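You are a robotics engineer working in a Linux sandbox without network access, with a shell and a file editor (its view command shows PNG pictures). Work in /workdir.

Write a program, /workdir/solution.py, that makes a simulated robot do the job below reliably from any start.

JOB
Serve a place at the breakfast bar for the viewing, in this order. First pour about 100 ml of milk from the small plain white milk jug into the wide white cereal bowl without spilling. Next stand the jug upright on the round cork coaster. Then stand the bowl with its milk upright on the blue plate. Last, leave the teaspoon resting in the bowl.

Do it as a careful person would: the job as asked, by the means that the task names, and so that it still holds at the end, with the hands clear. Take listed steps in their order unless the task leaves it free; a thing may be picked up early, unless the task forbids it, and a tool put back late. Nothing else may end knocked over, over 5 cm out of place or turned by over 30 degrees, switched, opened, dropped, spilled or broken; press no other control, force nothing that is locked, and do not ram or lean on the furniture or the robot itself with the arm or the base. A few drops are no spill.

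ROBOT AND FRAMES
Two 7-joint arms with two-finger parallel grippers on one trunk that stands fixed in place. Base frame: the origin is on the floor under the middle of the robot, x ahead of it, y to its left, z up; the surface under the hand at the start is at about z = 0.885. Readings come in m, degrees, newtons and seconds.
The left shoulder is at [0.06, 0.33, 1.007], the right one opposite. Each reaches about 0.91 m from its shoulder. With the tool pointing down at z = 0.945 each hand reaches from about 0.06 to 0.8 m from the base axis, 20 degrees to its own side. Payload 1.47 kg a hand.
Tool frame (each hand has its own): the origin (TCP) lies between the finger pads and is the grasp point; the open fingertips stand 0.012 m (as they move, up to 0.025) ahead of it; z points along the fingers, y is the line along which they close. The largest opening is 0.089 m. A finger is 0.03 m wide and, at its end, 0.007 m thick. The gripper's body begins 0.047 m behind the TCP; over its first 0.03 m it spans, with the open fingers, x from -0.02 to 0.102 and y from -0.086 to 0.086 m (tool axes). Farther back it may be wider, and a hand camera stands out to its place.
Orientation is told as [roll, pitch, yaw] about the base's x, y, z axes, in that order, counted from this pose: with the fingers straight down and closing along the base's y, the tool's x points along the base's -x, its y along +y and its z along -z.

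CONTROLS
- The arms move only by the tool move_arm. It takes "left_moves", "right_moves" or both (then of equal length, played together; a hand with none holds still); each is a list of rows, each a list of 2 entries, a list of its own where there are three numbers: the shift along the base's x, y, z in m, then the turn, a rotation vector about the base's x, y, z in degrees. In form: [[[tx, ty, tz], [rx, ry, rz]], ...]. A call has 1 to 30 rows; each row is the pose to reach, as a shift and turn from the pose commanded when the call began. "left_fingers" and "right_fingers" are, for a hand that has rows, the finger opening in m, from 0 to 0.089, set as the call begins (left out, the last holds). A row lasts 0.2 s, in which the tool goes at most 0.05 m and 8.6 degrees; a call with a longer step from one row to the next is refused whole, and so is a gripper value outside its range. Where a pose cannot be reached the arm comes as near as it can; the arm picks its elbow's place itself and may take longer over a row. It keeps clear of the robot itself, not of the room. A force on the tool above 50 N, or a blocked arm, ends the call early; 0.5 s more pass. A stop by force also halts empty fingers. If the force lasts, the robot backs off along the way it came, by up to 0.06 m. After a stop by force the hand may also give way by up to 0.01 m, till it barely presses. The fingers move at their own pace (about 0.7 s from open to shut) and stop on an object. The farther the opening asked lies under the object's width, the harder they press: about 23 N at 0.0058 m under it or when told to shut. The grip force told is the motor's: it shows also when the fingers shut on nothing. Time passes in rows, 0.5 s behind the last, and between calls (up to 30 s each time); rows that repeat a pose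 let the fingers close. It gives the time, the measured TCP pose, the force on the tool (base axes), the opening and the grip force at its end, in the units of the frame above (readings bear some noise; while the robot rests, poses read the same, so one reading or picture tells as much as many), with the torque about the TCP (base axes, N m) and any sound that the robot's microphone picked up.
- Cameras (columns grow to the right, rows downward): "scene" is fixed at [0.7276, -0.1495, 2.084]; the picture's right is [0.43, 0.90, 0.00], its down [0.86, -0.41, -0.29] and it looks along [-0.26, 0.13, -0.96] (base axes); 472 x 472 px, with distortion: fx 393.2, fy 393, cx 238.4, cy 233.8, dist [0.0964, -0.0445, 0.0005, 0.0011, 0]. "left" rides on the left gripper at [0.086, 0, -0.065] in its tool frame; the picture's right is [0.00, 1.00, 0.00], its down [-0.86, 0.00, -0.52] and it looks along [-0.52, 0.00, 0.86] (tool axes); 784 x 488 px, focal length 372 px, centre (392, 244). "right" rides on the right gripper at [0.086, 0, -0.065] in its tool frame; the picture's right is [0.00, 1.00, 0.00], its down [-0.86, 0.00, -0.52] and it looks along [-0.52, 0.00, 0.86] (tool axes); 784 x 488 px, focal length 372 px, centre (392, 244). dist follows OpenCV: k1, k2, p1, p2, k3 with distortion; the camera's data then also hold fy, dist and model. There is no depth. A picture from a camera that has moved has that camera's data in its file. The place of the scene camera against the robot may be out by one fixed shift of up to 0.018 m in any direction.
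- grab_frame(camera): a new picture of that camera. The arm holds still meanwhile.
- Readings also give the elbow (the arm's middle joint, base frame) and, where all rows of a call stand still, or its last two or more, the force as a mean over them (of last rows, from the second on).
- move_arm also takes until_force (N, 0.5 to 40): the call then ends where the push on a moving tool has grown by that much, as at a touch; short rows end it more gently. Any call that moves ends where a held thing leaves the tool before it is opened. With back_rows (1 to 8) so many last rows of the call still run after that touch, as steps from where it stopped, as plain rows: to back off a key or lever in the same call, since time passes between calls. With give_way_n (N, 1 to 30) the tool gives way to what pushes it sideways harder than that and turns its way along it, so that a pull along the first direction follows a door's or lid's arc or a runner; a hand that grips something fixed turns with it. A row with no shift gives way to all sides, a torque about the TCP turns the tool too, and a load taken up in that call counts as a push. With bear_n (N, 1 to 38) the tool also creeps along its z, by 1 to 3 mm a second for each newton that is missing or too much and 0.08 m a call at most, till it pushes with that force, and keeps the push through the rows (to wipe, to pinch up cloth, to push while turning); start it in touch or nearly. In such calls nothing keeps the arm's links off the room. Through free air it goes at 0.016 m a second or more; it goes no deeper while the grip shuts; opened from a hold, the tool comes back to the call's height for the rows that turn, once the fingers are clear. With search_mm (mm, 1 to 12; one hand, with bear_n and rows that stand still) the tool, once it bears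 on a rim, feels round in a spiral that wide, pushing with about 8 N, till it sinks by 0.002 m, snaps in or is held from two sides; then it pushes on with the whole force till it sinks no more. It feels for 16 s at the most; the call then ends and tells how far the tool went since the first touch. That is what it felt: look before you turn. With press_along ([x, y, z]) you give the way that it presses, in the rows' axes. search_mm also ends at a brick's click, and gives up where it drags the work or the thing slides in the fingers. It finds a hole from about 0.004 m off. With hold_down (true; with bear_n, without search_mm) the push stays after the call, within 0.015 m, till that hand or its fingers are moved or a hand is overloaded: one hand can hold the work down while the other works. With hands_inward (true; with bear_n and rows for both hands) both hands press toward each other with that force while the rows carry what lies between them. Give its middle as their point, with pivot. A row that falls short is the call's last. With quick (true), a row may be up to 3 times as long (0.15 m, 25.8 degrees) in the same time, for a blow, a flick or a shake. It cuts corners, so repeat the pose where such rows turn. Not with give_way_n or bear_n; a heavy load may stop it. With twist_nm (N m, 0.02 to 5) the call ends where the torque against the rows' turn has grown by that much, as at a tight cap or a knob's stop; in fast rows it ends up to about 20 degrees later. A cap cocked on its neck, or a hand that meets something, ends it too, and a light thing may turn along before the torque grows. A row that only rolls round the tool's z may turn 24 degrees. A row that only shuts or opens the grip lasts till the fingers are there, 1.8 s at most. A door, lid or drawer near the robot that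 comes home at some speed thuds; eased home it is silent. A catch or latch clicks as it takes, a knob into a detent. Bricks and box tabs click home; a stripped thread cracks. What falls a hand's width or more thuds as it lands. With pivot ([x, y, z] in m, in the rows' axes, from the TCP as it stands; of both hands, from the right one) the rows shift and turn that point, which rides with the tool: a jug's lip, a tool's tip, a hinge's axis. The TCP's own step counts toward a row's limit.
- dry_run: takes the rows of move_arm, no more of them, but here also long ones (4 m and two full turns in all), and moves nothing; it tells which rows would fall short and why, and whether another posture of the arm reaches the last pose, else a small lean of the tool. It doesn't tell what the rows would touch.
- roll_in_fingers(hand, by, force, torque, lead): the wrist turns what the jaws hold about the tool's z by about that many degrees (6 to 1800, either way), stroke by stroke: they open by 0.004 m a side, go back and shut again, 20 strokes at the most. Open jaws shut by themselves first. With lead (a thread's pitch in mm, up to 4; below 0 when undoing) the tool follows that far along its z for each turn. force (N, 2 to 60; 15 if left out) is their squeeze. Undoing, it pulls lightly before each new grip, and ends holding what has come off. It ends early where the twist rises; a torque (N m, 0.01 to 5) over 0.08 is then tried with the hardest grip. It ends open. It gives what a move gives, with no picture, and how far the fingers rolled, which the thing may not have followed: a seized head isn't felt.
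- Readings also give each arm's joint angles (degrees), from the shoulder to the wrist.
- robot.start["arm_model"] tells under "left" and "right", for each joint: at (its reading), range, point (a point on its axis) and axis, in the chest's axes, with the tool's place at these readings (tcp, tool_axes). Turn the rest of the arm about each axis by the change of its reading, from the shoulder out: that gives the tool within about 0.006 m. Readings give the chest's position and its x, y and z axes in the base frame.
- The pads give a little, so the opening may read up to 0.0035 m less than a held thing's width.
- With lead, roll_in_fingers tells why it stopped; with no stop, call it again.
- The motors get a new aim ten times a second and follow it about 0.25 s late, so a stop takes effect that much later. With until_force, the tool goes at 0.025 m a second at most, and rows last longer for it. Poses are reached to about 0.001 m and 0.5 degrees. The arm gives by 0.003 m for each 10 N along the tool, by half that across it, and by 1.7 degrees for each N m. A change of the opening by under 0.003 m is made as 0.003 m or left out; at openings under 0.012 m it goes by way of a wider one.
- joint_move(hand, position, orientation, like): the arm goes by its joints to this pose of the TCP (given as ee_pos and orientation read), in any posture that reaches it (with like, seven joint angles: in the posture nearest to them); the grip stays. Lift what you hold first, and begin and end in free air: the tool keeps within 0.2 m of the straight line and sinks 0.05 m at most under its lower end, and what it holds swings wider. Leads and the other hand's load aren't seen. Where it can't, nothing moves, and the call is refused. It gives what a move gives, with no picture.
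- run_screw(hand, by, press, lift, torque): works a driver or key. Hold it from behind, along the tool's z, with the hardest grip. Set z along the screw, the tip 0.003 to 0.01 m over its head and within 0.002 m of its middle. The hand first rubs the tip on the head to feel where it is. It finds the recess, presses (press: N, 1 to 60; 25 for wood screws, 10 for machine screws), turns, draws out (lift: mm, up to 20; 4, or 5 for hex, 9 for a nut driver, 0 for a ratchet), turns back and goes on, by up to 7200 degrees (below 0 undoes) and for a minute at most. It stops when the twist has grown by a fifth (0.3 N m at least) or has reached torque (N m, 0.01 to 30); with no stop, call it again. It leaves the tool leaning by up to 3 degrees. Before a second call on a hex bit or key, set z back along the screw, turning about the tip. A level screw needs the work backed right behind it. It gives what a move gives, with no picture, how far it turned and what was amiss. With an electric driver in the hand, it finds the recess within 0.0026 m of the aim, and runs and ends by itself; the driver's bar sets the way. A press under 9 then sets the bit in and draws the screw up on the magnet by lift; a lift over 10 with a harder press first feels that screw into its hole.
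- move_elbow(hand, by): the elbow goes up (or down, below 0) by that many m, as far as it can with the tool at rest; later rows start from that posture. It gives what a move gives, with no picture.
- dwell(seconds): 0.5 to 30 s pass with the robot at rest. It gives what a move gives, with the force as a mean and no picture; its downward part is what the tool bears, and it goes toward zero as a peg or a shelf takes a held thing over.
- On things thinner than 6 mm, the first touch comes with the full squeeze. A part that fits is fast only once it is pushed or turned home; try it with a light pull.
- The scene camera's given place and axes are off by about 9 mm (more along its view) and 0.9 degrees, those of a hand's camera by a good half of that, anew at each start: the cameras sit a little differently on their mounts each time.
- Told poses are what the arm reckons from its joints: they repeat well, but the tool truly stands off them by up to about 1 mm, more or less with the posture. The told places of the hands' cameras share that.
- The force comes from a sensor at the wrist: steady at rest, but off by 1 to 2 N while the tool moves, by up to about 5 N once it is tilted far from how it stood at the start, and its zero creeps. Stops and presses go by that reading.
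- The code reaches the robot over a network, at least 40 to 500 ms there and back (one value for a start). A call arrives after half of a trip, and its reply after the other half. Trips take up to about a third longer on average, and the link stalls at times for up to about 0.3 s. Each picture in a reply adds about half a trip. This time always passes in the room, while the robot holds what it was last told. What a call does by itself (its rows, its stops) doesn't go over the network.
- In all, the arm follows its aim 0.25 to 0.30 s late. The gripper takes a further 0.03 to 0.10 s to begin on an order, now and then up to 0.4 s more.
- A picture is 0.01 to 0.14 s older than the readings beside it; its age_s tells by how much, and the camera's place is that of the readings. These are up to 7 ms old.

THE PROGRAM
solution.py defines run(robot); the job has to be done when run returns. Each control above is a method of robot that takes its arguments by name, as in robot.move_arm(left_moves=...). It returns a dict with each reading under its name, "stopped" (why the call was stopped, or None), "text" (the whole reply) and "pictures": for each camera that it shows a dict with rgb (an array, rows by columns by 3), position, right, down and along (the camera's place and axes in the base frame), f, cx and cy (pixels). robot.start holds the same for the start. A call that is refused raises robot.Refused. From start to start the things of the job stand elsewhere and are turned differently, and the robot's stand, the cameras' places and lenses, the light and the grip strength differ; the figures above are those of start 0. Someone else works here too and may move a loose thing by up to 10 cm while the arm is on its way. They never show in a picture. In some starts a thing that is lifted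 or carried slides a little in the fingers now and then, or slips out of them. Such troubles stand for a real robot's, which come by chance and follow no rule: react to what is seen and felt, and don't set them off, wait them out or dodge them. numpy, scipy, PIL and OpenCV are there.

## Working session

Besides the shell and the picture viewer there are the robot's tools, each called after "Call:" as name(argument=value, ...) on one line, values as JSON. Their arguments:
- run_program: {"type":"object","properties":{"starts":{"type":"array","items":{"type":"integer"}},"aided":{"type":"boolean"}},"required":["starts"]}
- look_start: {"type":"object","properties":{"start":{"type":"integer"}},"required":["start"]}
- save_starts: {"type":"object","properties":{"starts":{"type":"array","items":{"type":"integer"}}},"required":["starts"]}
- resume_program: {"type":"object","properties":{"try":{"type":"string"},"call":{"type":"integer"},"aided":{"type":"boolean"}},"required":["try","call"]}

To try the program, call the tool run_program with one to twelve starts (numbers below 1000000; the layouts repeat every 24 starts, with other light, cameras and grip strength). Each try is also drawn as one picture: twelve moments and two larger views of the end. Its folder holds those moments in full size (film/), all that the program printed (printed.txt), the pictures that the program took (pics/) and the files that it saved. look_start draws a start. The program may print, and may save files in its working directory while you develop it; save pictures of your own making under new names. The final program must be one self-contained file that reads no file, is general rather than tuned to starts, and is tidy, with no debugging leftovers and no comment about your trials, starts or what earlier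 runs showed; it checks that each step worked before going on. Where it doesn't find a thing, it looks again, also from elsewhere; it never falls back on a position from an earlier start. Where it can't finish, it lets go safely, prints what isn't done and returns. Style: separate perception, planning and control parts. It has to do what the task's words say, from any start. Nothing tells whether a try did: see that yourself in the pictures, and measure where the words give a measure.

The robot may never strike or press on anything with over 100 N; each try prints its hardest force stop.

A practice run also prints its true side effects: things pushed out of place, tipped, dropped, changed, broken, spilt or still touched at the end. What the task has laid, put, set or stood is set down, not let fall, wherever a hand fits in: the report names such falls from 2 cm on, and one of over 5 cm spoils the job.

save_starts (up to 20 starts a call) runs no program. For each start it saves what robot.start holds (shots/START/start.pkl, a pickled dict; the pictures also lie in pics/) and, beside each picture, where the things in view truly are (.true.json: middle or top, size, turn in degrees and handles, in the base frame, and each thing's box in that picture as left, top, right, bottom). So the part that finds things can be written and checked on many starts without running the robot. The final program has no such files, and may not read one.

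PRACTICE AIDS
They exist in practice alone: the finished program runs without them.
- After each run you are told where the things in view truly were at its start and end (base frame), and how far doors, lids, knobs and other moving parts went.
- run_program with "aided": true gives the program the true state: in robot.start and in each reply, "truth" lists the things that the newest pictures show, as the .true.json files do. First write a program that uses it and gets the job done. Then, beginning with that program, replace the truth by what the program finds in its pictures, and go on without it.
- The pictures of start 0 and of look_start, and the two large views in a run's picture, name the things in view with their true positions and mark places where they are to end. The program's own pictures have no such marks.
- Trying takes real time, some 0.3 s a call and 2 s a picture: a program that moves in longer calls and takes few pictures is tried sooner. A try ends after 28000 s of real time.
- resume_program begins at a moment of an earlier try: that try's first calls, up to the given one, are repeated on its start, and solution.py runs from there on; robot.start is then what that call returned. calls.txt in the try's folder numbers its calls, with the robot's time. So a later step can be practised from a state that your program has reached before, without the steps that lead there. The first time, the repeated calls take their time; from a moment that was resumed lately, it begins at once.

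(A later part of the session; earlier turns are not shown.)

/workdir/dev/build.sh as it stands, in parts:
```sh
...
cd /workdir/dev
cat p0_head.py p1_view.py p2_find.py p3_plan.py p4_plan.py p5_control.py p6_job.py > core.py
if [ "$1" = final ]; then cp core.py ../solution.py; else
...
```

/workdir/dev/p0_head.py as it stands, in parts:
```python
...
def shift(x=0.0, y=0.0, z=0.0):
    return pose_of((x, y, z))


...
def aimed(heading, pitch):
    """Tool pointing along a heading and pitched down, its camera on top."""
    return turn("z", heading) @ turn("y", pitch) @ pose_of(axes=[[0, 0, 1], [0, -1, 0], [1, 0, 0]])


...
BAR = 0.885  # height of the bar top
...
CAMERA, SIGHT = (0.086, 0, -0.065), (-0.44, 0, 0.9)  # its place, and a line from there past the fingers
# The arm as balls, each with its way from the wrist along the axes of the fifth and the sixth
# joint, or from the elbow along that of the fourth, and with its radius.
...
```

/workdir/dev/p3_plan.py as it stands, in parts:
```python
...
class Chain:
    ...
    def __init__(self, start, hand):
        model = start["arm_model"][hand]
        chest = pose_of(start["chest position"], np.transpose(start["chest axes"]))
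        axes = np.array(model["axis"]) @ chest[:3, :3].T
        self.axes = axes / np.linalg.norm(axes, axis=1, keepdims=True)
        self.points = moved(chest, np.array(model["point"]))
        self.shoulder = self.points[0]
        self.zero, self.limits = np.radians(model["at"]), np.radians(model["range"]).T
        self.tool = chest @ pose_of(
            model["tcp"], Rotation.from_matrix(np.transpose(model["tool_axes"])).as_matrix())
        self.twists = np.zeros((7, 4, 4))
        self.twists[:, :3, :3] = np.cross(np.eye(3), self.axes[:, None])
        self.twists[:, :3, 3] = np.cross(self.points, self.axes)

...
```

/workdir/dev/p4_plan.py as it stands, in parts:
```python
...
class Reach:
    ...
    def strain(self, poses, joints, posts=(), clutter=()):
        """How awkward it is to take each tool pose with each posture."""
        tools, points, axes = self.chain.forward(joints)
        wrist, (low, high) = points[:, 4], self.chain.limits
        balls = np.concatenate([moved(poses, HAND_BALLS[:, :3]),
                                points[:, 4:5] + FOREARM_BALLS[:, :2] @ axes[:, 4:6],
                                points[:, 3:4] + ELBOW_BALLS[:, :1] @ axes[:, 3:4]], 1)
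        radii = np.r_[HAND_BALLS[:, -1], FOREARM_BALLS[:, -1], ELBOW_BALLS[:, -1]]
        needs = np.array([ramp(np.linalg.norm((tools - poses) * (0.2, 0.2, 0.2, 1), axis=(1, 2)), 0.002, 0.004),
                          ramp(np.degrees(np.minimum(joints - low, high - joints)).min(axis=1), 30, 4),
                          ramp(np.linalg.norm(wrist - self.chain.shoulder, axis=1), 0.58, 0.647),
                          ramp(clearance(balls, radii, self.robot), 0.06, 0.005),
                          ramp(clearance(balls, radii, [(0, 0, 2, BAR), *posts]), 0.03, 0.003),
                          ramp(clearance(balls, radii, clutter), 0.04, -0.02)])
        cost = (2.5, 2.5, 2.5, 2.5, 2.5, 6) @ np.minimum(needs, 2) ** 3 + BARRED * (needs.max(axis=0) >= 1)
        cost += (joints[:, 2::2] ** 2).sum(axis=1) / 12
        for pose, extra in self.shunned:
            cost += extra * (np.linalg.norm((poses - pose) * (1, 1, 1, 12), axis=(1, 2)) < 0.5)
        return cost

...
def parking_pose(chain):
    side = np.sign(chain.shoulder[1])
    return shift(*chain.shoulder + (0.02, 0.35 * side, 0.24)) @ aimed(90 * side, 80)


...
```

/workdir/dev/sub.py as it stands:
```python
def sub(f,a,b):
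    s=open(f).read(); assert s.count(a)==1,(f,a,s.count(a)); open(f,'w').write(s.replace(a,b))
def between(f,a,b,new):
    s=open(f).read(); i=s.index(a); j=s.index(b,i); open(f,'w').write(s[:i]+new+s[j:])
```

View /workdir/pics/arm.png

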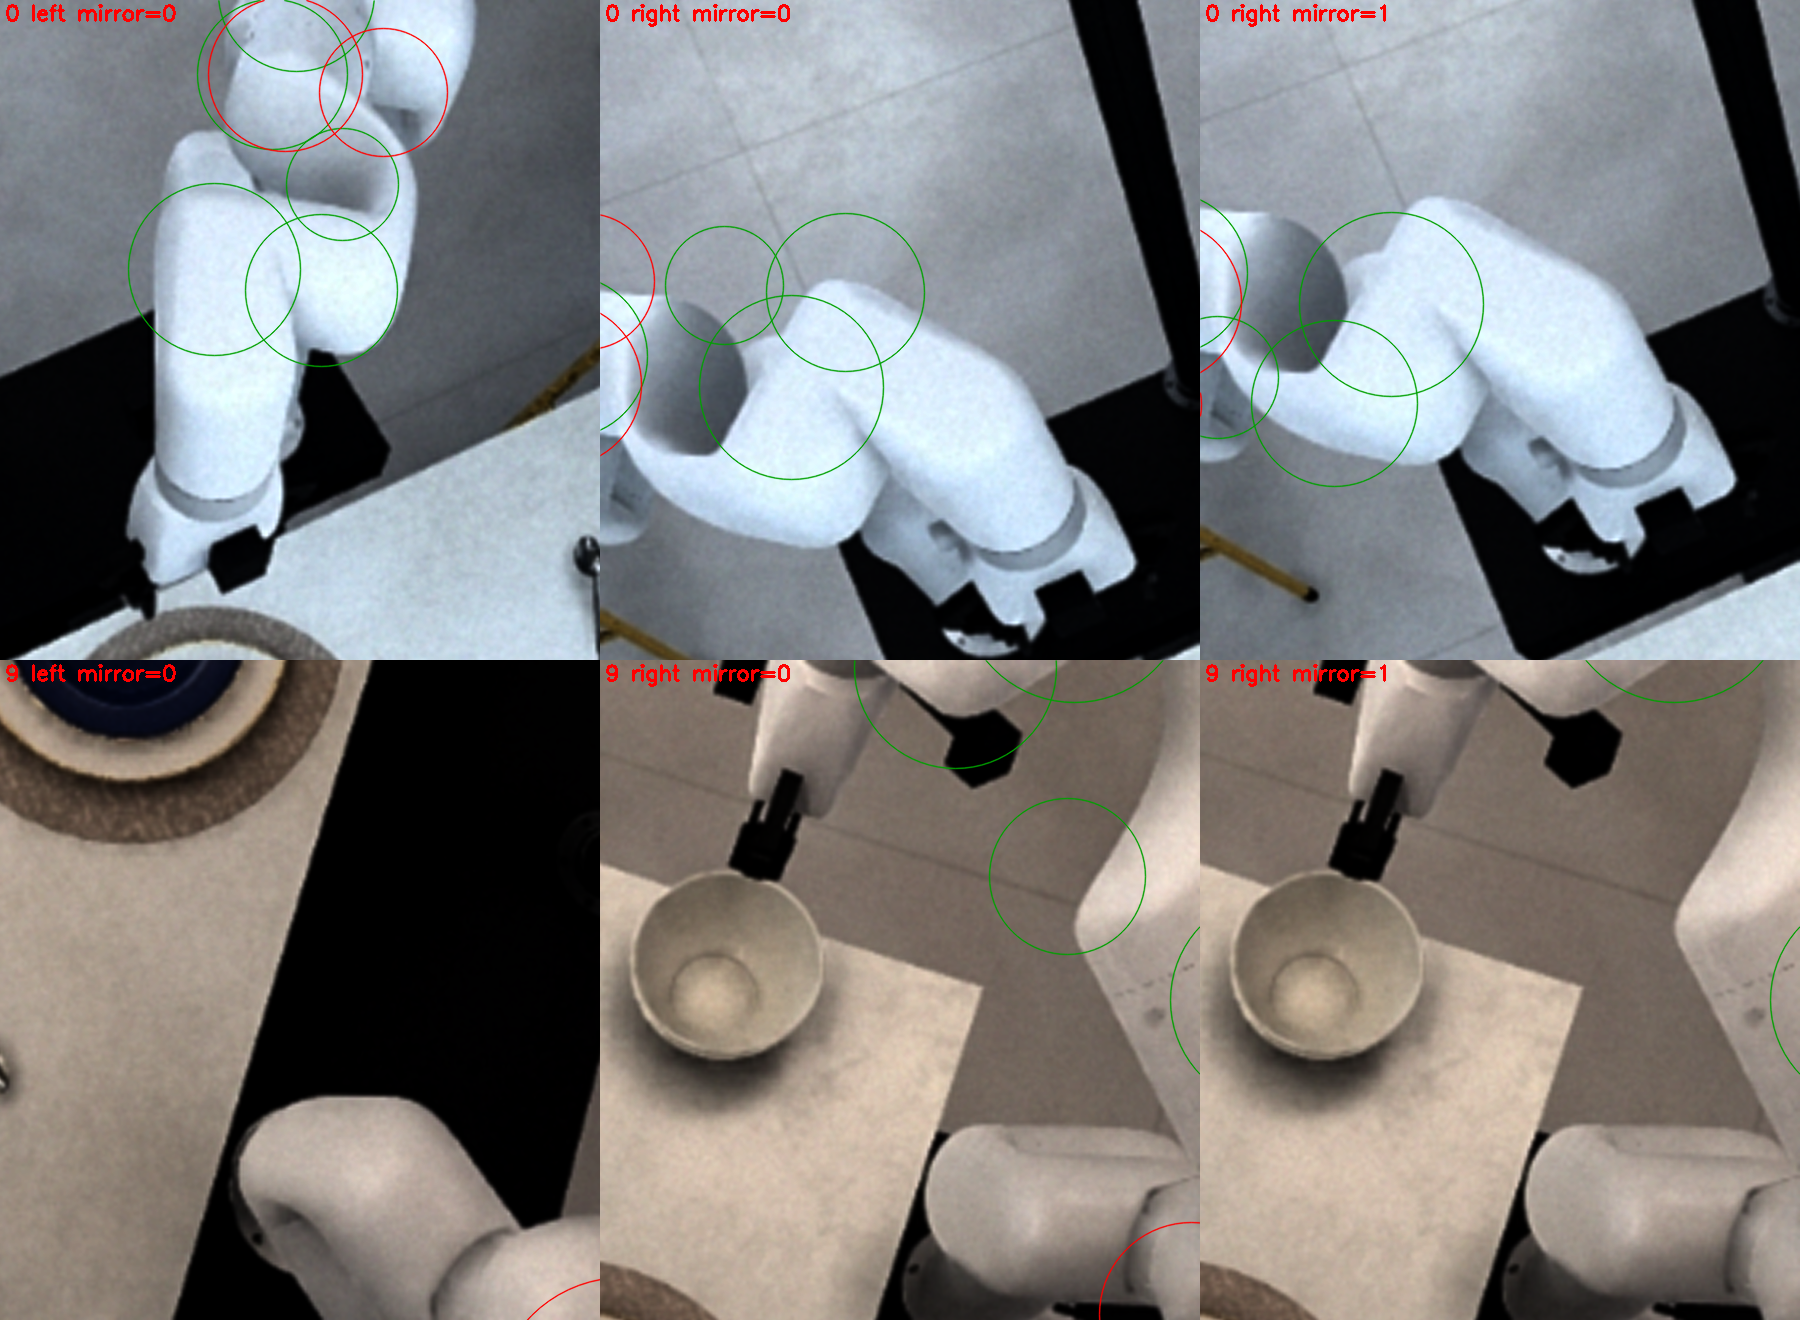

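```bash
cd /workdir/dev; export OMP_NUM_THREADS=1 OPENBLAS_NUM_THREADS=1; mkdir -p old7; cp p*.py w_dev.py old7/; python - <<'E'
from sub import *
sub('p3_plan.py',"""        self.shoulder = self.points[0]
""","""        self.shoulder = self.points[0]
        self.side = np.sign(self.shoulder[1])  # the right arm is the left one's mirror image
""")
sub('p4_plan.py',"""        wrist, (low, high) = points[:, 4], self.chain.limits
""","""        wrist, axes, (low, high) = points[:, 4], self.chain.side * axes, self.chain.limits
""")
sub('p4_plan.py',"""    side = np.sign(chain.shoulder[1])
    return shift(*chain.shoulder + (0.02, 0.35 * side, 0.24)) @ aimed(90 * side, 80)""","""    return shift(*chain.shoulder + (0.02, 0.35 * chain.side, 0.24)) @ aimed(90 * chain.side, 80)""")
sub('p4_plan.py',"""    side = np.sign(chain.shoulder[1])
    return [shift(0.6, 0.18 * side + side_step / 2, BAR + 0.43) @ aimed(0, 54),
            shift(0.32, 0.3 * side + side_step, BAR + 0.44) @ aimed(0, 69)]""","""    return [shift(0.6, 0.18 * chain.side + side_step / 2, BAR + 0.43) @ aimed(0, 54),
            shift(0.32, 0.3 * chain.side + side_step, BAR + 0.44) @ aimed(0, 69)]""")
sub('p0_head.py',"# The arm as balls, each with","# The left arm as balls, each with")
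E
./build.sh dev; cat build.sh; cat t_plan.py; time python t_plan.py plan.png
```

```text
2251 ../solution.py
#!/bin/bash
# build.sh truth|survey|dev|weigh|final
cd /workdir/dev
cat p0_head.py p1_view.py p2_find.py p3_plan.py p4_plan.py p5_control.py p6_job.py > core.py
if [ "$1" = final ]; then cp core.py ../solution.py; else
 { cat core.py; echo; echo "USE_TRUTH = $([ $1 = truth -o $1 = survey ] && echo True || echo False)"; echo "SURVEY_ONLY = $([ $1 = survey ] && echo True || echo False)"; echo "WEIGH = $([ $1 = weigh ] && echo True || echo False)"; echo "DUMP = $([ $1 = dump ] && echo True || echo False)"; echo "DROP = $([ $1 = drop ] && echo ${2:-3} || echo 0)"; cat w_dev.py; } > ../solution.py; fi
python3 -c "import sys; sys.dont_write_bytecode=True; sys.path.insert(0,'/workdir'); import solution" && wc -l ../solution.py
from ds import *
from t_hand import truth
from multiprocessing import Pool
Kind=namedtuple('Kind','name grips')
K={'jug':Kind('jug',jug_grips()),'bowl':Kind('bowl',bowl_grips()),'spoon':Kind('spoon',spoon_grips())}
SLID=os.environ.get('SLID'); JIT=int(os.environ.get('JIT',0))
def true_layout(s):
    T=truth(s); j=T['milk jug']
    P={'jug':standing(j['centre'],BAR,j['yaw']+180)@shift(.0175),'bowl':standing(T['cereal bowl']['centre'],BAR),'coaster':standing(T['coaster']['centre'],BAR),'plate':standing(T['side plate']['centre'],BAR),'spoon':standing(T['teaspoon']['centre'],BAR,T['teaspoon']['yaw'])}
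    if JIT:
        rng=np.random.default_rng(JIT*100+s); n=['jug','jug','bowl','coaster','spoon'][rng.integers(5)]; a=rng.uniform(0,7); P[n]=shift(.08*np.cos(a),.08*np.sin(a))@P[n]@turn('z',rng.uniform(-30,30))
    F=standing(T['side plate']['centre'],0,T['side plate']['yaw']+90)
    cl=[(*moved(F,np.array([[.31+x,.34+y,0]]))[0,:2],.028,BAR+min(.14,.06+1.5*min(.12-abs(x),.18-abs(y)))) for x in np.linspace(-.11,.11,6) for y in np.linspace(-.17,.17,9)]
    return Layout(P,np.array(cl),box(np.arange(.2,1,.02),np.arange(-.6,.8,.02),[0])[:,:2])
def desc(p):
    if p.hold is None: return 'NONE'
    g=p.hold.grip; z=g[:3,2]
    return f"{p.hold.hand[0]}(p{-np.degrees(np.arcsin(z[2])):.0f},{bearing(z):.0f})c{p.cost:.1f}"+(f"stop({p.stopover[0,3]:.2f},{p.stopover[1,3]:.2f},{heading_of(p.stopover):.0f})" if p.stopover is not None else "")
def variants(h): return [h._replace(grip=pitched(h.grip,p),cost=(turned_by(pitched(h.grip,p),h.grip)/6)**2) for p in LOW_PITCHES]
def chain_of(R,L,name,aimf,held=None,at=None,ways=None):
    o=''
    for _ in range(4):
        aim=aimf(L); here=at if held else L.poses[name]; held=held and variants(held); p=Planner(R,L,K[name]).handling(aim,here,held); o+=desc(p)
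        if p.hold is None and held:
            so=L.stopovers(name,here); p=Planner(R,L,K[name]).direct(so,here,held)
            if p.hold: p=p._replace(stopover=p.goal[0]); o+='>'+desc(p)
        if p.hold is None: return o,None,None
        h=p.hold; r=R[h.hand]; a=at if held else shift(z=h.style.lift)@here
        b=shift(z=h.style.lift)@p.stopover if p.stopover is not None else p.goal[0] if aim.target is None else viewing(p.goal[0]@h.grip,aim.target)@inv(h.grip)
        rest=p.goal@h.grip if p.stopover is None else (p.stopover@h.grip)[None]
        w=np.array(r.low_way(name,L,h,a@h.grip,np.r_[(b@h.grip)[None],rest])[0]); F=(w@inv(h.grip))[:,:3,3]
        st,J=r.course(h.joints,np.r_[w,rest][None],L.posts(name),L.clutter)
        d=np.linalg.norm(np.diff(F,axis=0),axis=1); o+=f"[{d.sum():.2f} s{st[0]:.1f}] "; ways.append(F)
        if p.stopover is None:
            if not aim.afterwards: L.poses[name]=p.goal[-1]
            h=h._replace(joints=J[0,len(w)-1],cost=0.0)
            if SLID and aim.afterwards:
                t=b@h.grip; pin=shift(*h.grip[:3,3]); z=h.grip[:3,2]
                g=pitched(pin@turn('y',-18)@turn('x',np.sign(z[1])*np.degrees(np.arcsin(-z[2])))@inv(pin)@h.grip,11); h=h._replace(grip=g); b=t@inv(g)
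            return o,h,b
        L.poses[name]=p.stopover; held=None
    return o+'LOOP',None,None
def one(s):
    d=pickle.load(open(f'../shots/{s}/start.pkl','rb')); C={h:Chain(d,h) for h in('left','right')}
    R={'left':Reach(C['left'],C['right'].shoulder),'right':Reach(C['right'],C['left'].shoulder)}; L=true_layout(s); t0=time.time(); W=[]
    im=np.full((260,330,3),255,np.uint8); px=lambda p:(int(190-p[1]*250),int(280-p[0]*250))
    for x,y,r,t in L.all_posts(None): cv2.circle(im,px((x,y)),int(r*250),(120,120,120),1)
    cv2.putText(im,str(s),(2,14),0,.5,(0,0,0),1)
    pl=place_for_bowl(R,L,K['jug']); pre=''
    if pl is not None: pre=f'BOWL({pl[0,3]:.2f},{pl[1,3]:.2f}) '; L.poses['bowl']=pl; cv2.circle(im,px(pl[:2,3]),18,(255,0,0),1)
    a,h,at=chain_of(R,L,'jug',aim_to_pour,ways=W)
    if SLID and h: a+='|P '+desc(Planner(R,L,K['jug']).direct(aim_to_pour(L)._replace(afterwards=None),at,variants(h)))
    b=chain_of(R,L,'jug',aim_at_coaster,h,at,W)[0]; c=chain_of(R,L,'bowl',aim_at_plate,ways=W)[0]; e=chain_of(R,L,'spoon',aim_into_bowl,ways=W)[0]
    for F in W:
        for p,q in zip(F,F[1:]): z=q[2]-BAR; cv2.line(im,px(p),px(q),(0,160,0) if z<.035 else (0,170,255) if z<.06 else (0,0,255),2)
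    print(s,pre+a,'|CO',b,'|B',c,'|S',e,f'{time.time()-t0:.0f}s',flush=True); return im
if __name__=='__main__':
    with Pool(2) as p: sheet(p.map(one,[int(x) for x in sys.argv[2:]] or range(24),1),sys.argv[1],5,1.0)
0 r(p18,-90)c2.7[0.25 s1.2]  |CO r(p18,-90)c1.0[0.33 s0.9]  |B r(p70,-60)c0.3[0.45 s0.2]  |S l(p90,180)c1.3[0.18 s1.1]  4s
1 r(p24,90)c4.5[0.56 s1.7]  |CO r(p24,90)c1.7[0.19 s1.3]  |B r(p70,80)c0.3[0.46 s0.2]  |S l(p90,180)c2.1[0.22 s1.4]  4s
2 r(p18,90)c4.1[0.69 s1.6]  |CO r(p18,90)c1.8[0.23 s1.7]  |B r(p70,-60)c0.2[0.38 s0.2]  |S l(p90,180)c1.7[0.08 s1.4]  3s
3 l(p24,90)c7.2[0.54 s1.2]  |CO l(p24,90)c4.3[0.26 s2.2]  |B r(p70,-60)c0.2[0.31 s0.1]  |S l(p75,0)c2.4[0.14 s1.4]  4s
5 l(p18,90)c3.8[0.64 s2.0]  |CO l(p18,90)c1.5[0.35 s1.4]  |B r(p70,-60)c0.3[0.31 s0.2]  |S l(p75,0)c1.6[0.11 s0.9]  3s
4 r(p33,160)c10.5stop(0.74,-0.16,-75)[0.19 s0.7] r(p24,90)c3.0[0.31 s1.5]  |CO r(p24,90)c0.7[0.41 s0.7]  |B l(p70,-120)c0.3[0.39 s0.2]  |S l(p75,180)c2.5[0.08 s2.0]  12s
6 l(p33,140)c12.6stop(0.74,0.02,135)[0.21 s0.9] r(p18,-90)c3.6[0.78 s2.1]  |CO r(p18,-90)c1.5[0.61 s1.9]  |B l(p70,-100)c0.3[0.40 s0.2]  |S l(p90,180)c1.4[0.22 s0.8]  11s
7 r(p18,-90)c4.4[0.78 s1.9]  |CO r(p18,-90)c1.5[0.29 s1.1]  |B l(p70,-140)c0.3[0.46 s0.2]  |S l(p75,0)c4.1[0.21 s0.9]  3s
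8 l(p18,90)c2.8[0.64 s1.6]  |CO l(p18,90)c0.9[0.30 s0.8]  |B r(p70,-40)c0.3[0.33 s0.2]  |S l(p90,180)c2.5[0.20 s1.7]  4s
9 r(p18,90)c2.8[0.88 s1.4]  |CO r(p18,90)c1.0[0.52 s1.0]  |B r(p70,-80)c0.3[0.44 s0.2]  |S l(p90,180)c1.6[0.08 s1.2]  4s
10 r(p24,-90)c4.4[0.44 s2.1]  |CO r(p24,-90)c1.4[0.46 s1.2]  |B r(p70,-80)c0.3[0.43 s0.2]  |S l(p90,180)c1.1[0.00 s0.8]  3s
12 r(p18,-90)c3.1[0.42 s1.4]  |CO r(p18,-90)c1.0[0.48 s0.9]  |B l(p70,-0)c0.2[0.34 s0.1]  |S l(p75,0)c2.5[0.11 s0.8]  4s
13 r(p24,90)c3.2[0.51 s1.2]  |CO r(p24,90)c0.8[0.27 s0.8]  |B r(p70,-40)c0.3[0.36 s0.2]  |S l(p90,180)c1.2[0.07 s1.1]  4s
11 r(p43,-160)c10.1stop(0.70,-0.14,105)[0.15 s0.8] r(p24,-90)c3.4[0.42 s1.6]  |CO r(p24,-90)c0.8[0.40 s0.8]  |B r(p70,-100)c0.3[0.36 s0.2]  |S r(p75,0)c2.0[0.21 s1.2]  12s
15 l(p24,90)c6.5[0.50 s2.4]  |CO l(p24,90)c2.9[0.44 s1.3]  |B l(p70,-0)c0.4[0.45 s0.3]  |S l(p90,180)c1.2[0.17 s0.8]  3s
14 l(p43,0)c6.9stop(0.82,0.06,-15)[0.03 s0.3] r(p18,90)c2.7[0.70 s1.4]  |CO r(p18,90)c0.8[0.36 s0.8]  |B r(p70,60)c0.3[0.51 s0.2]  |S l(p75,0)c1.8[0.18 s1.3]  13s
17 r(p18,90)c3.1[0.46 s1.6]  |CO r(p18,90)c0.9[0.41 s0.9]  |B l(p70,-120)c0.3[0.29 s0.2]  |S l(p90,180)c1.3[0.02 s1.0]  4s
16 l(p43,180)c8.9stop(0.74,0.04,135)[0.08 s0.3] r(p18,-90)c4.1[0.80 s2.6]  |CO r(p18,-90)c1.5[0.40 s2.3]  |B l(p70,-120)c0.3[0.37 s0.2]  |S l(p75,0)c2.0[0.05 s0.9]  13s
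19 r(p18,-90)c4.0[0.53 s2.0]  |CO r(p18,-90)c1.1[0.33 s1.1]  |B r(p70,-120)c0.4[0.46 s0.3]  |S l(p75,0)c2.1[0.21 s0.7]  4s
18 l(p33,0)c9.1stop(0.82,-0.04,-15)[0.12 s1.1] r(p18,90)c3.4[0.59 s1.4]  |CO r(p18,90)c1.6[0.21 s1.4]  |B r(p70,60)c0.3[0.44 s0.2]  |S l(p90,180)c2.2[0.17 s1.4]  15s
20 r(p33,180)c11.5stop(0.70,-0.06,-120)[0.19 s1.1] l(p18,90)c4.7[0.49 s1.6]  |CO l(p18,90)c3.0[0.20 s2.9]  |B r(p70,-80)c0.3[0.40 s0.2]  |S l(p90,180)c2.0[0.18 s1.0]  13s
21 r(p18,90)c3.6[0.86 s1.7]  |CO r(p18,90)c1.0[0.36 s1.0]  |B r(p70,-120)c0.4[0.46 s0.2]  |S l(p90,180)c1.8[0.20 s1.3]  4s
23 r(p18,-90)c3.7[0.64 s2.3]  |CO r(p18,-90)c0.9[0.40 s0.8]  |B l(p70,-120)c0.3[0.44 s0.2]  |S l(p75,180)c4.9[0.14 s2.2]  3s
22 BOWL(0.70,-0.30) l(p24,90)c8.4stop(0.81,-0.04,-75)[0.01 s0.5] r(p18,90)c2.7[0.40 s1.4]  |CO r(p18,90)c0.8[0.13 s0.8]  |B r(p70,60)c0.2[0.46 s0.3]  |S l(p75,0)c2.0[0.11 s0.6]  27s
real	1m37.619s
user	2m49.936s
sys	0m1.508s
```

```bash
cd /workdir; cat runs/043_start119/detail.txt | head -80; ls runs/043_start119/pics | head -80; cat dev/w_dev.py
```

```text
   [10] pic1 jug:  (0.8656,-0.1717,0.885) h104 s0.68 d417 err [-3.7  0.7 -0. ] -5
   [10] pic3 jug:  (0.8670,-0.1719,0.885) h111 s0.81 d418 err [-2.3  0.6  0.1] 2
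   [10] pic2 bowl:  (0.2864,-0.0587,0.885) h0 s0.84 d377 err [-4.6 -1.7  0.1] 0
   [10] pic4 bowl:  (0.2888,-0.0576,0.885) h0 s0.94 d374 err [-2.2 -0.6  0.3] 0
   [10] pic3 coaster:  (0.7086,-0.4253,0.885) h0 s1.00 d585 err [-2.4  1.7  0. ] 0
   [10] pic1 plate:  (0.6437,0.1505,0.885) h0 s0.99 d44 err [-3.3 -1.5  0. ] 0
   [10] pic3 plate:  (0.6441,0.1530,0.885) h0 s0.99 d44 err [-2.9  1.   0. ] 0
   [21] pic1 jug:  (0.8656,-0.1717,0.885) h104 s0.68 d417 err [-3.7  0.7 -0. ] -5
   [21] pic3 jug:  (0.8670,-0.1719,0.885) h111 s0.81 d418 err [-2.3  0.6  0.1] 2
   [21] pic6 jug:  (0.8626,-0.1723,0.885) h109 s0.71 d416 err [-6.7  0.2 -0.1] 0
   [21] pic8 jug:  (0.8671,-0.1719,0.885) h111 s0.83 d418 err [-2.2  0.6  0.1] 2
   [21] pic2 bowl:  (0.2864,-0.0587,0.885) h0 s0.84 d377 err [-4.6 -1.7  0.1] 0
   [21] pic4 bowl:  (0.2888,-0.0576,0.885) h0 s0.94 d374 err [-2.2 -0.6  0.3] 0
   [21] pic9 bowl:  (0.2885,-0.0567,0.885) h0 s0.93 d374 err [-2.5  0.3  0.3] 0
   [21] pic3 coaster:  (0.7086,-0.4253,0.885) h0 s1.00 d585 err [-2.4  1.7  0. ] 0
   [21] pic8 coaster:  (0.7088,-0.4249,0.885) h0 s1.00 d585 err [-2.2  2.1  0. ] 0
   [21] pic1 plate:  (0.6437,0.1505,0.885) h0 s0.99 d44 err [-3.3 -1.5  0. ] 0
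   [21] pic3 plate:  (0.6441,0.1530,0.885) h0 s0.99 d44 err [-2.9  1.   0. ] 0
   [21] pic6 plate:  (0.6430,0.1510,0.885) h0 s0.98 d43 err [-4. -1.  0.] 0
   [21] pic8 plate:  (0.6441,0.1525,0.885) h0 s0.99 d44 err [-2.9  0.5  0. ] 0
   [32] pic1 jug:  (0.8656,-0.1717,0.885) h104 s0.68 d417 err [-3.7  0.7 -0. ] -5
   [32] pic3 jug:  (0.8670,-0.1719,0.885) h111 s0.81 d418 err [-2.3  0.6  0.1] 2
   [32] pic6 jug:  (0.8626,-0.1723,0.885) h109 s0.71 d416 err [-6.7  0.2 -0.1] 0
   [32] pic8 jug:  (0.8671,-0.1719,0.885) h111 s0.83 d418 err [-2.2  0.6  0.1] 2
   [32] pic11 jug:  (0.8658,-0.1716,0.885) h110 s0.84 d417 err [-3.5  0.9 -0.1] 1
   [32] pic13 jug:  (0.8665,-0.1718,0.885) h111 s0.89 d418 err [-2.8  0.6  0.1] 2
   [32] pic2 bowl:  (0.2864,-0.0587,0.885) h0 s0.84 d377 err [-4.6 -1.7  0.1] 0
   [32] pic4 bowl:  (0.2888,-0.0576,0.885) h0 s0.94 d374 err [-2.2 -0.6  0.3] 0
   [32] pic9 bowl:  (0.2885,-0.0567,0.885) h0 s0.93 d374 err [-2.5  0.3  0.3] 0
   [32] pic12 bowl:  (0.2871,-0.0596,0.885) h0 s0.80 d377 err [-3.9 -2.6 -0. ] 0
   [32] pic14 bowl:  (0.2884,-0.0571,0.885) h0 s0.95 d374 err [-2.6 -0.1  0.4] 0
   [32] pic3 coaster:  (0.7086,-0.4253,0.885) h0 s1.00 d585 err [-2.4  1.7  0. ] 0
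   [32] pic8 coaster:  (0.7088,-0.4249,0.885) h0 s1.00 d585 err [-2.2  2.1  0. ] 0
   [32] pic11 coaster:  (0.7078,-0.4256,0.885) h0 s0.97 d586 err [-3.2  1.4  0. ] 0
   [32] pic13 coaster:  (0.7081,-0.4253,0.885) h0 s1.00 d585 err [-2.9  1.7  0. ] 0
   [32] pic1 plate:  (0.6437,0.1505,0.885) h0 s0.99 d44 err [-3.3 -1.5  0. ] 0
   [32] pic3 plate:  (0.6441,0.1530,0.885) h0 s0.99 d44 err [-2.9  1.   0. ] 0
   [32] pic6 plate:  (0.6430,0.1510,0.885) h0 s0.98 d43 err [-4. -1.  0.] 0
   [32] pic8 plate:  (0.6441,0.1525,0.885) h0 s0.99 d44 err [-2.9  0.5  0. ] 0
   [32] pic11 plate:  (0.6437,0.1496,0.885) h0 s0.99 d44 err [-3.3 -2.4  0. ] 0
   [32] pic13 plate:  (0.6443,0.1534,0.885) h0 s0.99 d44 err [-2.7  1.4  0. ] 0
Setback: can't find the spoon
   [35] SWING [ 17.   0.   3.  73. -12.  73.  20.] [6.8, 0.4, 13.4, 72.8, -12.7, 73.1, 20.4]
   [43] pic16 jug:  (0.8661,-0.1723,0.885) h104 s0.70 d418 err [-3.2  0.2 -0. ] -5
   [43] pic18 jug:  (0.8670,-0.1718,0.885) h111 s0.84 d418 err [-2.3  0.7  0.1] 2
   [43] pic17 bowl:  (0.2882,-0.0602,0.885) h0 s0.82 d376 err [-2.8 -3.2  0.1] 0
   [43] pic19 bowl:  (0.2887,-0.0569,0.885) h0 s0.95 d374 err [-2.3  0.1  0.3] 0
   [43] pic18 coaster:  (0.7085,-0.4248,0.885) h0 s1.00 d585 err [-2.5  2.2  0. ] 0
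   [43] pic16 plate:  (0.6438,0.1503,0.885) h0 s0.99 d44 err [-3.2 -1.7  0. ] 0
   [43] pic18 plate:  (0.6445,0.1532,0.885) h0 s0.99 d45 err [-2.5  1.2  0. ] 0
   [54] pic16 jug:  (0.8661,-0.1723,0.885) h104 s0.70 d418 err [-3.2  0.2 -0. ] -5
   [54] pic18 jug:  (0.8670,-0.1718,0.885) h111 s0.84 d418 err [-2.3  0.7  0.1] 2
   [54] pic23 jug:  (0.8664,-0.1717,0.885) h111 s0.85 d418 err [-2.9  0.8  0.1] 2
   [54] pic17 bowl:  (0.2882,-0.0602,0.885) h0 s0.82 d376 err [-2.8 -3.2  0.1] 0
   [54] pic19 bowl:  (0.2887,-0.0569,0.885) h0 s0.95 d374 err [-2.3  0.1  0.3] 0
   [54] pic24 bowl:  (0.2895,-0.0571,0.885) h0 s0.94 d373 err [-1.5 -0.1  0.4] 0
   [54] pic18 coaster:  (0.7085,-0.4248,0.885) h0 s1.00 d585 err [-2.5  2.2  0. ] 0
   [54] pic23 coaster:  (0.7081,-0.4243,0.885) h0 s1.00 d584 err [-2.9  2.7  0. ] 0
   [54] pic16 plate:  (0.6438,0.1503,0.885) h0 s0.99 d44 err [-3.2 -1.7  0. ] 0
   [54] pic18 plate:  (0.6445,0.1532,0.885) h0 s0.99 d45 err [-2.5  1.2  0. ] 0
   [54] pic21 plate:  (0.6440,0.1503,0.885) h0 s0.98 d44 err [-3.  -1.7  0. ] 0
   [54] pic23 plate:  (0.6438,0.1531,0.885) h0 s1.00 d44 err [-3.2  1.1  0. ] 0
   [65] pic16 jug:  (0.8661,-0.1723,0.885) h104 s0.70 d418 err [-3.2  0.2 -0. ] -5
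   [65] pic18 jug:  (0.8670,-0.1718,0.885) h111 s0.84 d418 err [-2.3  0.7  0.1] 2
   [65] pic23 jug:  (0.8664,-0.1717,0.885) h111 s0.85 d418 err [-2.9  0.8  0.1] 2
   [65] pic26 jug:  (0.8656,-0.1716,0.885) h110 s0.85 d417 err [-3.7  0.9 -0.1] 1
   [65] pic28 jug:  (0.8663,-0.1719,0.885) h111 s0.89 d418 err [-3.   0.6  0.1] 2
   [65] pic17 bowl:  (0.2882,-0.0602,0.885) h0 s0.82 d376 err [-2.8 -3.2  0.1] 0
   [65] pic19 bowl:  (0.2887,-0.0569,0.885) h0 s0.95 d374 err [-2.3  0.1  0.3] 0
   [65] pic24 bowl:  (0.2895,-0.0571,0.885) h0 s0.94 d373 err [-1.5 -0.1  0.4] 0
   [65] pic27 bowl:  (0.2877,-0.0597,0.885) h0 s0.81 d376 err [-3.3 -2.7  0. ] 0
   [65] pic29 bowl:  (0.2885,-0.0564,0.885) h0 s0.95 d374 err [-2.5  0.6  0.4] 0
   [65] pic18 coaster:  (0.7085,-0.4248,0.885) h0 s1.00 d585 err [-2.5  2.2  0. ] 0
   [65] pic23 coaster:  (0.7081,-0.4243,0.885) h0 s1.00 d584 err [-2.9  2.7  0. ] 0
   [65] pic26 coaster:  (0.7075,-0.4256,0.885) h0 s0.99 d586 err [-3.5  1.4  0. ] 0
   [65] pic28 coaster:  (0.7080,-0.4253,0.885) h0 s1.00 d585 err [-3.   1.7  0. ] 0
   [65] pic16 plate:  (0.6438,0.1503,0.885) h0 s0.99 d44 err [-3.2 -1.7  0. ] 0
   [65] pic18 plate:  (0.6445,0.1532,0.885) h0 s0.99 d45 err [-2.5  1.2  0. ] 0
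   [65] pic21 plate:  (0.6440,0.1503,0.885) h0 s0.98 d44 err [-3.  -1.7  0. ] 0
   [65] pic23 plate:  (0.6438,0.1531,0.885) h0 s1.00 d44 err [-3.2  1.1  0. ] 0
000_left.json
000_left.png
000_right.json
000_right.png
000_scene.json
000_scene.png
004_left.json
004_left.png
006_left.json
006_left.png
010_right.json
010_right.png
013_right.json
013_right.png
016_scene.json
016_scene.png
019_left.json
019_left.png
021_left.json
021_left.png
025_right.json
025_right.png
028_right.json
028_right.png
031_scene.json
031_scene.png
034_left.json
034_left.png
036_left.json
036_left.png
040_right.json
040_right.png
043_right.json
043_right.png
046_scene.json
046_scene.png
049_left.json
049_left.png
051_left.json
051_left.png
055_right.json
055_right.png
057_right.json
057_right.png
060_scene.json
060_scene.png
062_left.json
062_left.png
065_left.json
065_left.png
068_right.json
068_right.png
071_right.json
071_right.png
074_scene.json
074_scene.png
076_left.json
076_left.png
078_left.json
078_left.png
082_right.json
082_right.png
084_right.json
084_right.png
087_scene.json
087_scene.png
089_left.json
089_left.png
091_left.json
091_left.png
095_right.json
095_right.png
097_right.json
097_right.png
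100_scene.json
100_scene.png
102_left.json
102_left.png
104_left.json
104_left.png


# ---- development wrapper ----
import pickle as _pk, time as _time
np.set_printoptions(precision=4, suppress=True, linewidth=170)
_NAMES = {"jug": "milk jug", "bowl": "cereal bowl", "coaster": "coaster", "plate": "side plate", "spoon": "teaspoon"}
_S = {"truth": {}, "n": 0, "log": [], "clock": 0, "calls": 0}
_run = run
import builtins as _b
_DETAIL = []
def print(*a, **k):
    line = " ".join(str(x) for x in a); _DETAIL.append(line)
    if line.startswith(("Setback", "Not done", "Done", "clock")): _b.print(line[:200])


class _Proxy:
    def __init__(s, r):
        s._r = r; s.start = r.start; s.Refused = r.Refused
    def __getattr__(s, k):
        f = getattr(s._r, k)
        def g(**a):
            _S["calls"] += 1
            try:
                r = f(**a)
            except s.Refused as e:
                print("   REFUSED", k, str(e)[:300]); raise
            _S["clock"] = r.get("clock", _S["clock"])
            if k == "grab_frame":
                _S["n"] += 1
                _S["truth"] = {t["name"]: t for t in r.get("truth", []) if "size" in t}
            if k == "dry_run" and "fall short" in r["text"]:
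                print("   DRY", r["text"][:400])
            if r.get("stopped") and "as much as was asked" not in r["stopped"]:
                print("   STOPPED", r["stopped"][:300])
            for l in r["text"].split("\n"):
                if "sound" in l or "heard" in l: print("   ", _S["clock"], l[:200])
            return r
        return g


def _true_pose(name, t):
    if name == "jug":
        return standing(t["centre"], t["foot_top_z"][0], t["yaw"] + 180) @ shift(0.0175)
    return standing(t["centre"], BAR if name in ("plate", "coaster") else t["foot_top_z"][0], t["yaw"] if name == "spoon" else 0)


_vinit = View.__init__
def _v(self, picture, correction=np.eye(4)):
    _vinit(self, picture, correction); self.n = _S["n"]; self.truth = _S["truth"]; self.corr = correction
View.__init__ = _v


def _rec(kind, view, *args, out=None):
    _S["log"].append(dict(kind=kind, n=view.n, corr=view.corr, clear=cv2.imencode(".png", view.clear)[1], args=args, truth=view.truth, out=out))


def _fmt(p):
    return f"({p[0,3]:.4f},{p[1,3]:.4f},{p[2,3]:.3f}) h{heading_of(p):.0f}"


def _wrap_finder(name, F):
    def g(view, last, half):
        t = view.truth.get(_NAMES[name]); T = _true_pose(name, t) if t else None
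        if USE_TRUTH:
            r = Sighting(T, 1.0) if t and np.abs(T[:2, 3] - last[:2, 3]).max() < half else Sighting(None, 0.0)
        else:
            r = F.find(view, last, half)
        _rec(name, view, np.array(last), half, out=tuple(r))
        ok = r.score > (F.nearby if half < 0.5 else F.anywhere)
        if half < 0.5 or ok:
            print(f"   [{_S['calls']}] pic{view.n} {name}:", "" if ok else "MISS", f"{_fmt(r.pose)} s{r.score:.2f} d{apart(r.pose,last)*1000:.0f}" if r.pose is not None else None,
                  f"err {((r.pose-T)[:3,3]*1000).round(1)} {wrapped(heading_of(r.pose)-heading_of(T)):.0f}" if r.pose is not None and t and not USE_TRUTH else "")
            if half < 0.5 and (not ok or apart(r.pose, last) > 0.02): _NOTES.append(f"{name}@{view.n}:" + (f"moved{apart(r.pose,last)*1000:.0f}" if ok else f"miss{r.score:.2f}"))
        return r
    return F._replace(find=g)


_NOTES = []
for _k in FINDERS:
    FINDERS[_k] = _wrap_finder(_k, FINDERS[_k])

def _scored(f0, *a):
    global fit_outline
    g0 = fit_outline; box_ = []
    def f(*a): box_.append(g0(*a)); return box_[-1]
    fit_outline = f
    r = f0(*a); fit_outline = g0
    return r, max(b.score for b in box_)
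_sa = find_close_up
def find_close_up(view, shape, pose):
    name = {id(JUG_OUTLINE): "jug", id(BOWL_OUTLINE): "bowl", id(SPOON_OUTLINE): "spoon"}[id(shape)]
    r, sc = _scored(_sa, view, shape, pose); t = view.truth.get(_NAMES[name]); T = _true_pose(name, t) if t else None
    _rec("close", view, name, pose, out=(r, sc))
    print(f"   [{_S['calls']}] pic{view.n} close {name} {sc:.2f}", f"d{apart(r,pose)*1000:.1f}" if r is not None else "MISS",
          f"true-exp {((inv(pose)@T)[:3,3]*1000).round(1)} {wrapped(heading_of(T)-heading_of(pose)):.0f} tilt {t['tilt']}" if t else "")
    if sc < 0.5: _NOTES.append(f"close-{name}@{view.n}:{sc:.2f}")
    if USE_TRUTH and t: return T if apart(T, pose) < 0.006 else None
    return r
_fh = find_held_jug
def find_held_jug(view, last, tool):
    r, sc = _scored(_fh, view, last, tool); t = view.truth.get("milk jug")
    _rec("held", view, last, tool, out=(r, sc))
    d = Rotation.from_matrix((inv(last) @ r)[:3, :3]).as_rotvec(degrees=True) if r is not None else None
    print(f"   [{_S['calls']}] pic{view.n} in hand s{sc:.2f}", "MISS" if r is None else f"turn {d.round(0)} tilt {tilt_of(r):.0f}", f"true {t['tilt']}" if t else "")
    if r is None or np.linalg.norm(d) > 9: _NOTES.append(f"held@{view.n}:" + (f"miss{sc:.2f}" if r is None else f"turn{np.linalg.norm(d):.0f}"))
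    return None if USE_TRUTH else r
_edge = milk_edge
def milk_edge(view, bowl):
    _S["edge"] = _edge(view, bowl); return _S["edge"]
_milk = milk_in
def milk_in(view, bowl):
    v = _milk(view, bowl); _rec("milk", view, bowl, out=v); print(f"   pic{view.n} MILK {v}", np.array(_S["edge"])); _NOTES.append(f"ml{v or 0:.0f}/{_S['edge'][1]:.2f}"); return v
_feel = Load.feel
def _fl(self):
    g = _S.get("gap"); _feel(self); _S["gap"] = (self.kind.name, self.arm.gap)
    if g and g[0] == self.kind.name and abs(g[1] - self.arm.gap) > 0.0005:
        print(f"   [{_S['calls']}] GAP {g} -> {self.arm.gap}"); _NOTES.append(f"g{g[0][0]}{self.arm.gap*1000:.1f}")
Load.feel = _fl
_look = Server.look
def _lk(self, arm):
    v = _look(self, arm)
    t = self.load and v.truth.get(_NAMES[self.load.kind.name])
    if t: print(f"   pic{v.n} held {self.load.kind.name} tilt {t['tilt']}/{tilt_of(self.load.pose):.0f} off {((_true_pose(self.load.kind.name, t) - self.load.pose)[:3,3]*1000).round(0)} gap {arm.gap}")
    _rec("look", v, dict(self.layout.poses), self.load and self.load.pose, arm.pose)
    return v
Server.look = _lk
_sp = streak_in
def streak_in(view, bowl):
    r = _sp(view, bowl); _rec("inbowl", view, bowl, out=r); print(f"   pic{view.n} spoon in bowl", r); _NOTES.append(f"streak{r:.2f}"); return r
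_pdt = Server.pour_out
def _pd(self, goal, amount):
    p0, r0 = self.poured, self.rest; r = _pdt(self, goal, amount)
    print(f"   [{_S['calls']}] TIP {amount:.0f} rest {r0:.0f}->{self.rest:.0f} weighed {self.poured-p0:.0f}"); _NOTES.append(f"r{self.rest:.0f}w{self.poured-p0:.0f}" if r else "slid"); return r
Server.pour_out = _pd
_map = map_bar
def map_bar(views, poses):
    r = _map(views, poses); _S["log"].append(dict(kind="map", ns=[v.n for v in views], poses=dict(poses))); print("   map", len(r[0]), len(r[1])); return r

_handling = Planner.handling
def _h(self, aim, here, held=None):
    p = _handling(self, aim, here, held)
    _S["log"].append(dict(kind="plan", thing=self.kind.name, poses=dict(self.layout.poses), clutter=self.layout.clutter, bare=self.layout.bare, here=here, held=held and [tuple(h._replace(style=tuple(h.style))) for h in held], call=_S["calls"]))
    if p.hold:
        z = p.hold.grip[:3, 2]
        print(f"[{_S['calls']}] t={_S['clock']:.0f} PLAN {self.kind.name} {p.hold.hand} pitch {-np.degrees(np.arcsin(z[2])):.0f} skew {bearing(z):.0f} cost {p.cost:.1f}",
              "stop " + _fmt(p.stopover) if p.stopover is not None else "goal " + _fmt(p.goal[0]))
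        if self.kind is JUG: _NOTES.append(f"[{'h' if held else p.hold.hand[0].upper()}{p.cost:.0f}{'stop' if p.stopover is not None else ''}]")
    return p
Planner.handling = _h
_pfb = place_for_bowl
def place_for_bowl(*a):
    r = _pfb(*a)
    if r is not None: print("BOWL to", _fmt(r)); _NOTES.append("[bowl]")
    return r

_fingers = Arm.fingers
def _f(self, opening):
    _S.pop("gap", None)
    if opening == 0: _S["w0"] = self.weight() if WEIGH else 0
    _fingers(self, opening)
    if opening == 0: print(f"   [{_S['calls']}] shut gap {self.gap:.4f} force {self.read('finger_force')} F {self.read('force')} z {self.pose[2,3]:.4f}")
Arm.fingers = _f
_sd = Server.set_down
def _s(self, goal, force=3.0):
    _S["end"] = goal @ self.load.grip()
    _sd(self, goal, force)
Server.set_down = _s
_lg = Server.let_go
def _l(self, pose):
    arm = self.load.arm; kind = self.load.kind
    if "end" in _S: print(f"   [{_S['calls']}] release {kind.name} dz {(arm.pose[2,3]-_S['end'][2,3])*1000:.1f} gap {arm.gap}")
    _S.pop("end", None); _lg(self, pose)
Server.let_go = _l
_carry = Reach.low_way
def _c(self, name, layout, hold, start, series):
    w, c0 = _carry(self, name, layout, hold, start, series); P = (np.array(w) @ inv(hold.grip))[:, :3, 3]
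    c, J = self.course(hold.joints, np.r_[w, series][None], layout.posts(name), layout.clutter)
    print(f"   [{_S['calls']}] way {np.linalg.norm(np.diff(P,axis=0),axis=1).sum():.2f}/{apart(start,series[0]):.2f} s{c[0]:.1f} foot mm", ((P[::3,2]-BAR)*1000).round().astype(int), np.degrees(J[0,len(w)-1]).round().astype(int))
    if c[0] > 8: _NOTES.append(f"way{c[0]:.0f}")
    return w, c0
Reach.low_way = _c


_follow = Arm.follow
def _fo(self, poses, until_force=None):
    a = self.read("joint angles"); p0 = self.pose
    try: return _follow(self, poses, until_force)
    finally: _S["log"].append(dict(kind="move", hand=self.hand, call=_S["calls"], a=a, b=self.read("joint angles"), p0=p0, poses=poses, p1=self.pose, force=self.read("force")))
Arm.follow = _fo
_fa = Arm.fail_at
def _fail(self, pose, reason):
    print(f"   [{_S['calls']}] FAIL", reason[:80]); _NOTES.append("FAIL"); _fa(self, pose, reason)
Arm.fail_at = _fail
_swing = Arm.swing
def _sw(self, goal, posture):
    a = self.read("joint angles"); like = np.degrees(posture)
    try: return _swing(self, goal, posture)
    finally:
        _S["log"].append(dict(kind="swing", hand=self.hand, call=_S["calls"], a=a, b=self.read("joint angles"), like=like, p1=self.pose))
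        d = np.abs(like - self.read("joint angles")).max()
        if d > 8: print(f"   [{_S['calls']}] SWING", like.round(), self.read("joint angles")); _NOTES.extend([f"swing{d:.0f}"] * int(d > 25))
Arm.swing = _sw


_ffs = find_fallen_spoon
def find_fallen_spoon(views, last):
    backdrops = [b.view for b in _S["server"].backdrops]
    r = _ffs(views, last); t = views[0].truth.get("teaspoon") or views[1].truth.get("teaspoon")
    _S["log"].append(dict(kind="fallen", ns=[v.n for v in views + backdrops], corrs=[v.corr for v in views + backdrops], clears=[cv2.imencode(".png", v.clear)[1] for v in views + backdrops], truth=t, out=r, bowl=_S["server"].layout.poses["bowl"]))
    m = (r @ shift(z=0.006))[:3, 3] if r is not None else None
    tz = t and np.array([*t["centre"][:2], np.mean(t["foot_top_z"])])
    print(f"   [{_S['calls']}] pic{views[0].n} FALLEN", r is not None and f"{_fmt(r)} slope {pitch_of(r):.0f}", t and f"true r{np.linalg.norm(tz[:2]-_S['server'].layout.poses['bowl'][:2,3]):.3f} z{np.array(t['foot_top_z'])-BAR} tilt {t['tilt']} yaw {t['yaw']}", t and r is not None and f"err {((m-tz)*1000).round()}")
    _NOTES.append("fallen" + ("" if r is not None else "None")); return r
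_init = Server.__init__
def _in(self, robot): _init(self, robot); _S["server"] = self; _S["rng"] = np.random.default_rng(int(abs(robot.start["left_ee_pos"][0]) * 1e4)); _S["drops"] = DROP
Server.__init__ = _in
_fo2 = Arm.follow
def _fd(self, poses, until_force=None):
    sv = _S["server"]; L = sv.load
    if _S["drops"] and L and L.kind.name == "spoon" and not until_force and _S.get("armed"):
        r = np.linalg.norm((poses @ inv(L.seat))[:, :2, 3] - sv.layout.poses["bowl"][:2, 3], axis=1)
        k = np.flatnonzero(r < _S["armed"])
        if len(k) and len(poses) > 5:
            k = max(k[0] - 1, 0); _S["armed"] = 0; _S["drops"] -= 1
            if k: _fo2(self, poses[:k])
            self.reading = self.robot.move_arm(**self.rows(poses[k:k + 3]), **{f"{self.hand}_fingers": 0.02})
            _fingers(self, 0.0); _NOTES.append("DROP")
            raise Setback("forced: left the tool")
    return _fo2(self, poses, until_force)
Arm.follow = _fd
_ls = Server.leave_spoon
_pick = Server.pick
def _pk_(self, kind, hold):
    r = _pick(self, kind, hold)
    if kind.name == "spoon":
        _NOTES.append(f"pick{self.arms[hold.hand].gap*1000:.0f}" if r else "nopick")
        if r and _S["drops"]:
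            if apart(self.layout.poses["spoon"], self.layout.poses["bowl"]) < 0.2 and "spoon0" in _S:
                arm = self.load.arm; arm.glide(shift(z=0.04) @ arm.pose); self.look(arm)
                b = self.layout.poses["bowl"]; d = bearing((b - _S["spoon0"])[:2, 3]); self.stand_at(standing(b[:2, 3], BAR, d) @ shift(-0.26) @ turn("z", _S["rng"].uniform(-30, 30)), insist=True); return False
            _S.setdefault("spoon0", self.layout.poses["spoon"]); _S["armed"] = _S["rng"].uniform(0.03, 0.13)
    return r
Server.pick = _pk_
if DROP:
    Server.pour = Server.stand_jug = lambda self: True
    MOST_ROUNDS, MOST_SETBACKS = 14, 12


def _dump(self):
    if self.take(BOWL, aim_at_plate(self.layout)) is None: return False
    arm = self.load.arm
    arm.glide(shift(z=0.09) @ arm.pose); P = self.load.pose; g = self.load.seat; a = bearing(g[:3, 3])
    best = None
    for sign in (1, -1):
        poses = [P @ turn("z", a) @ shift(0, 0, 0.05) @ turn("x", sign * t) @ shift(0, 0, -0.05) @ turn("z", -a) @ g for t in np.linspace(0, 85, 31)[1:]]
        try:
            arm.check_reach(np.array(poses)); back = arm.pose
            arm.follow(np.array(poses)); self.robot.dwell(seconds=6); arm.follow(np.array(poses[::-1])); break
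        except Setback as e: print("Setback", e)
    raise SystemExit
if DUMP: Server.stand_bowl = _dump


def run(robot):
    t0 = _time.process_time()
    try:
        if SURVEY_ONLY: Server(_Proxy(robot)).survey()
        else: _run(_Proxy(robot))
    except SystemExit: pass
    finally:
        _pk.dump(_S["log"], open("log.pkl", "wb"))
        _b.print(" ".join(_NOTES)[:700])
        print(f"clock {_S['clock']} calls {_S['calls']} pics {_S['n']} cpu {_time.process_time()-t0:.0f}")
        open("detail.txt", "w").write("\n".join(_DETAIL) + "\n")
```

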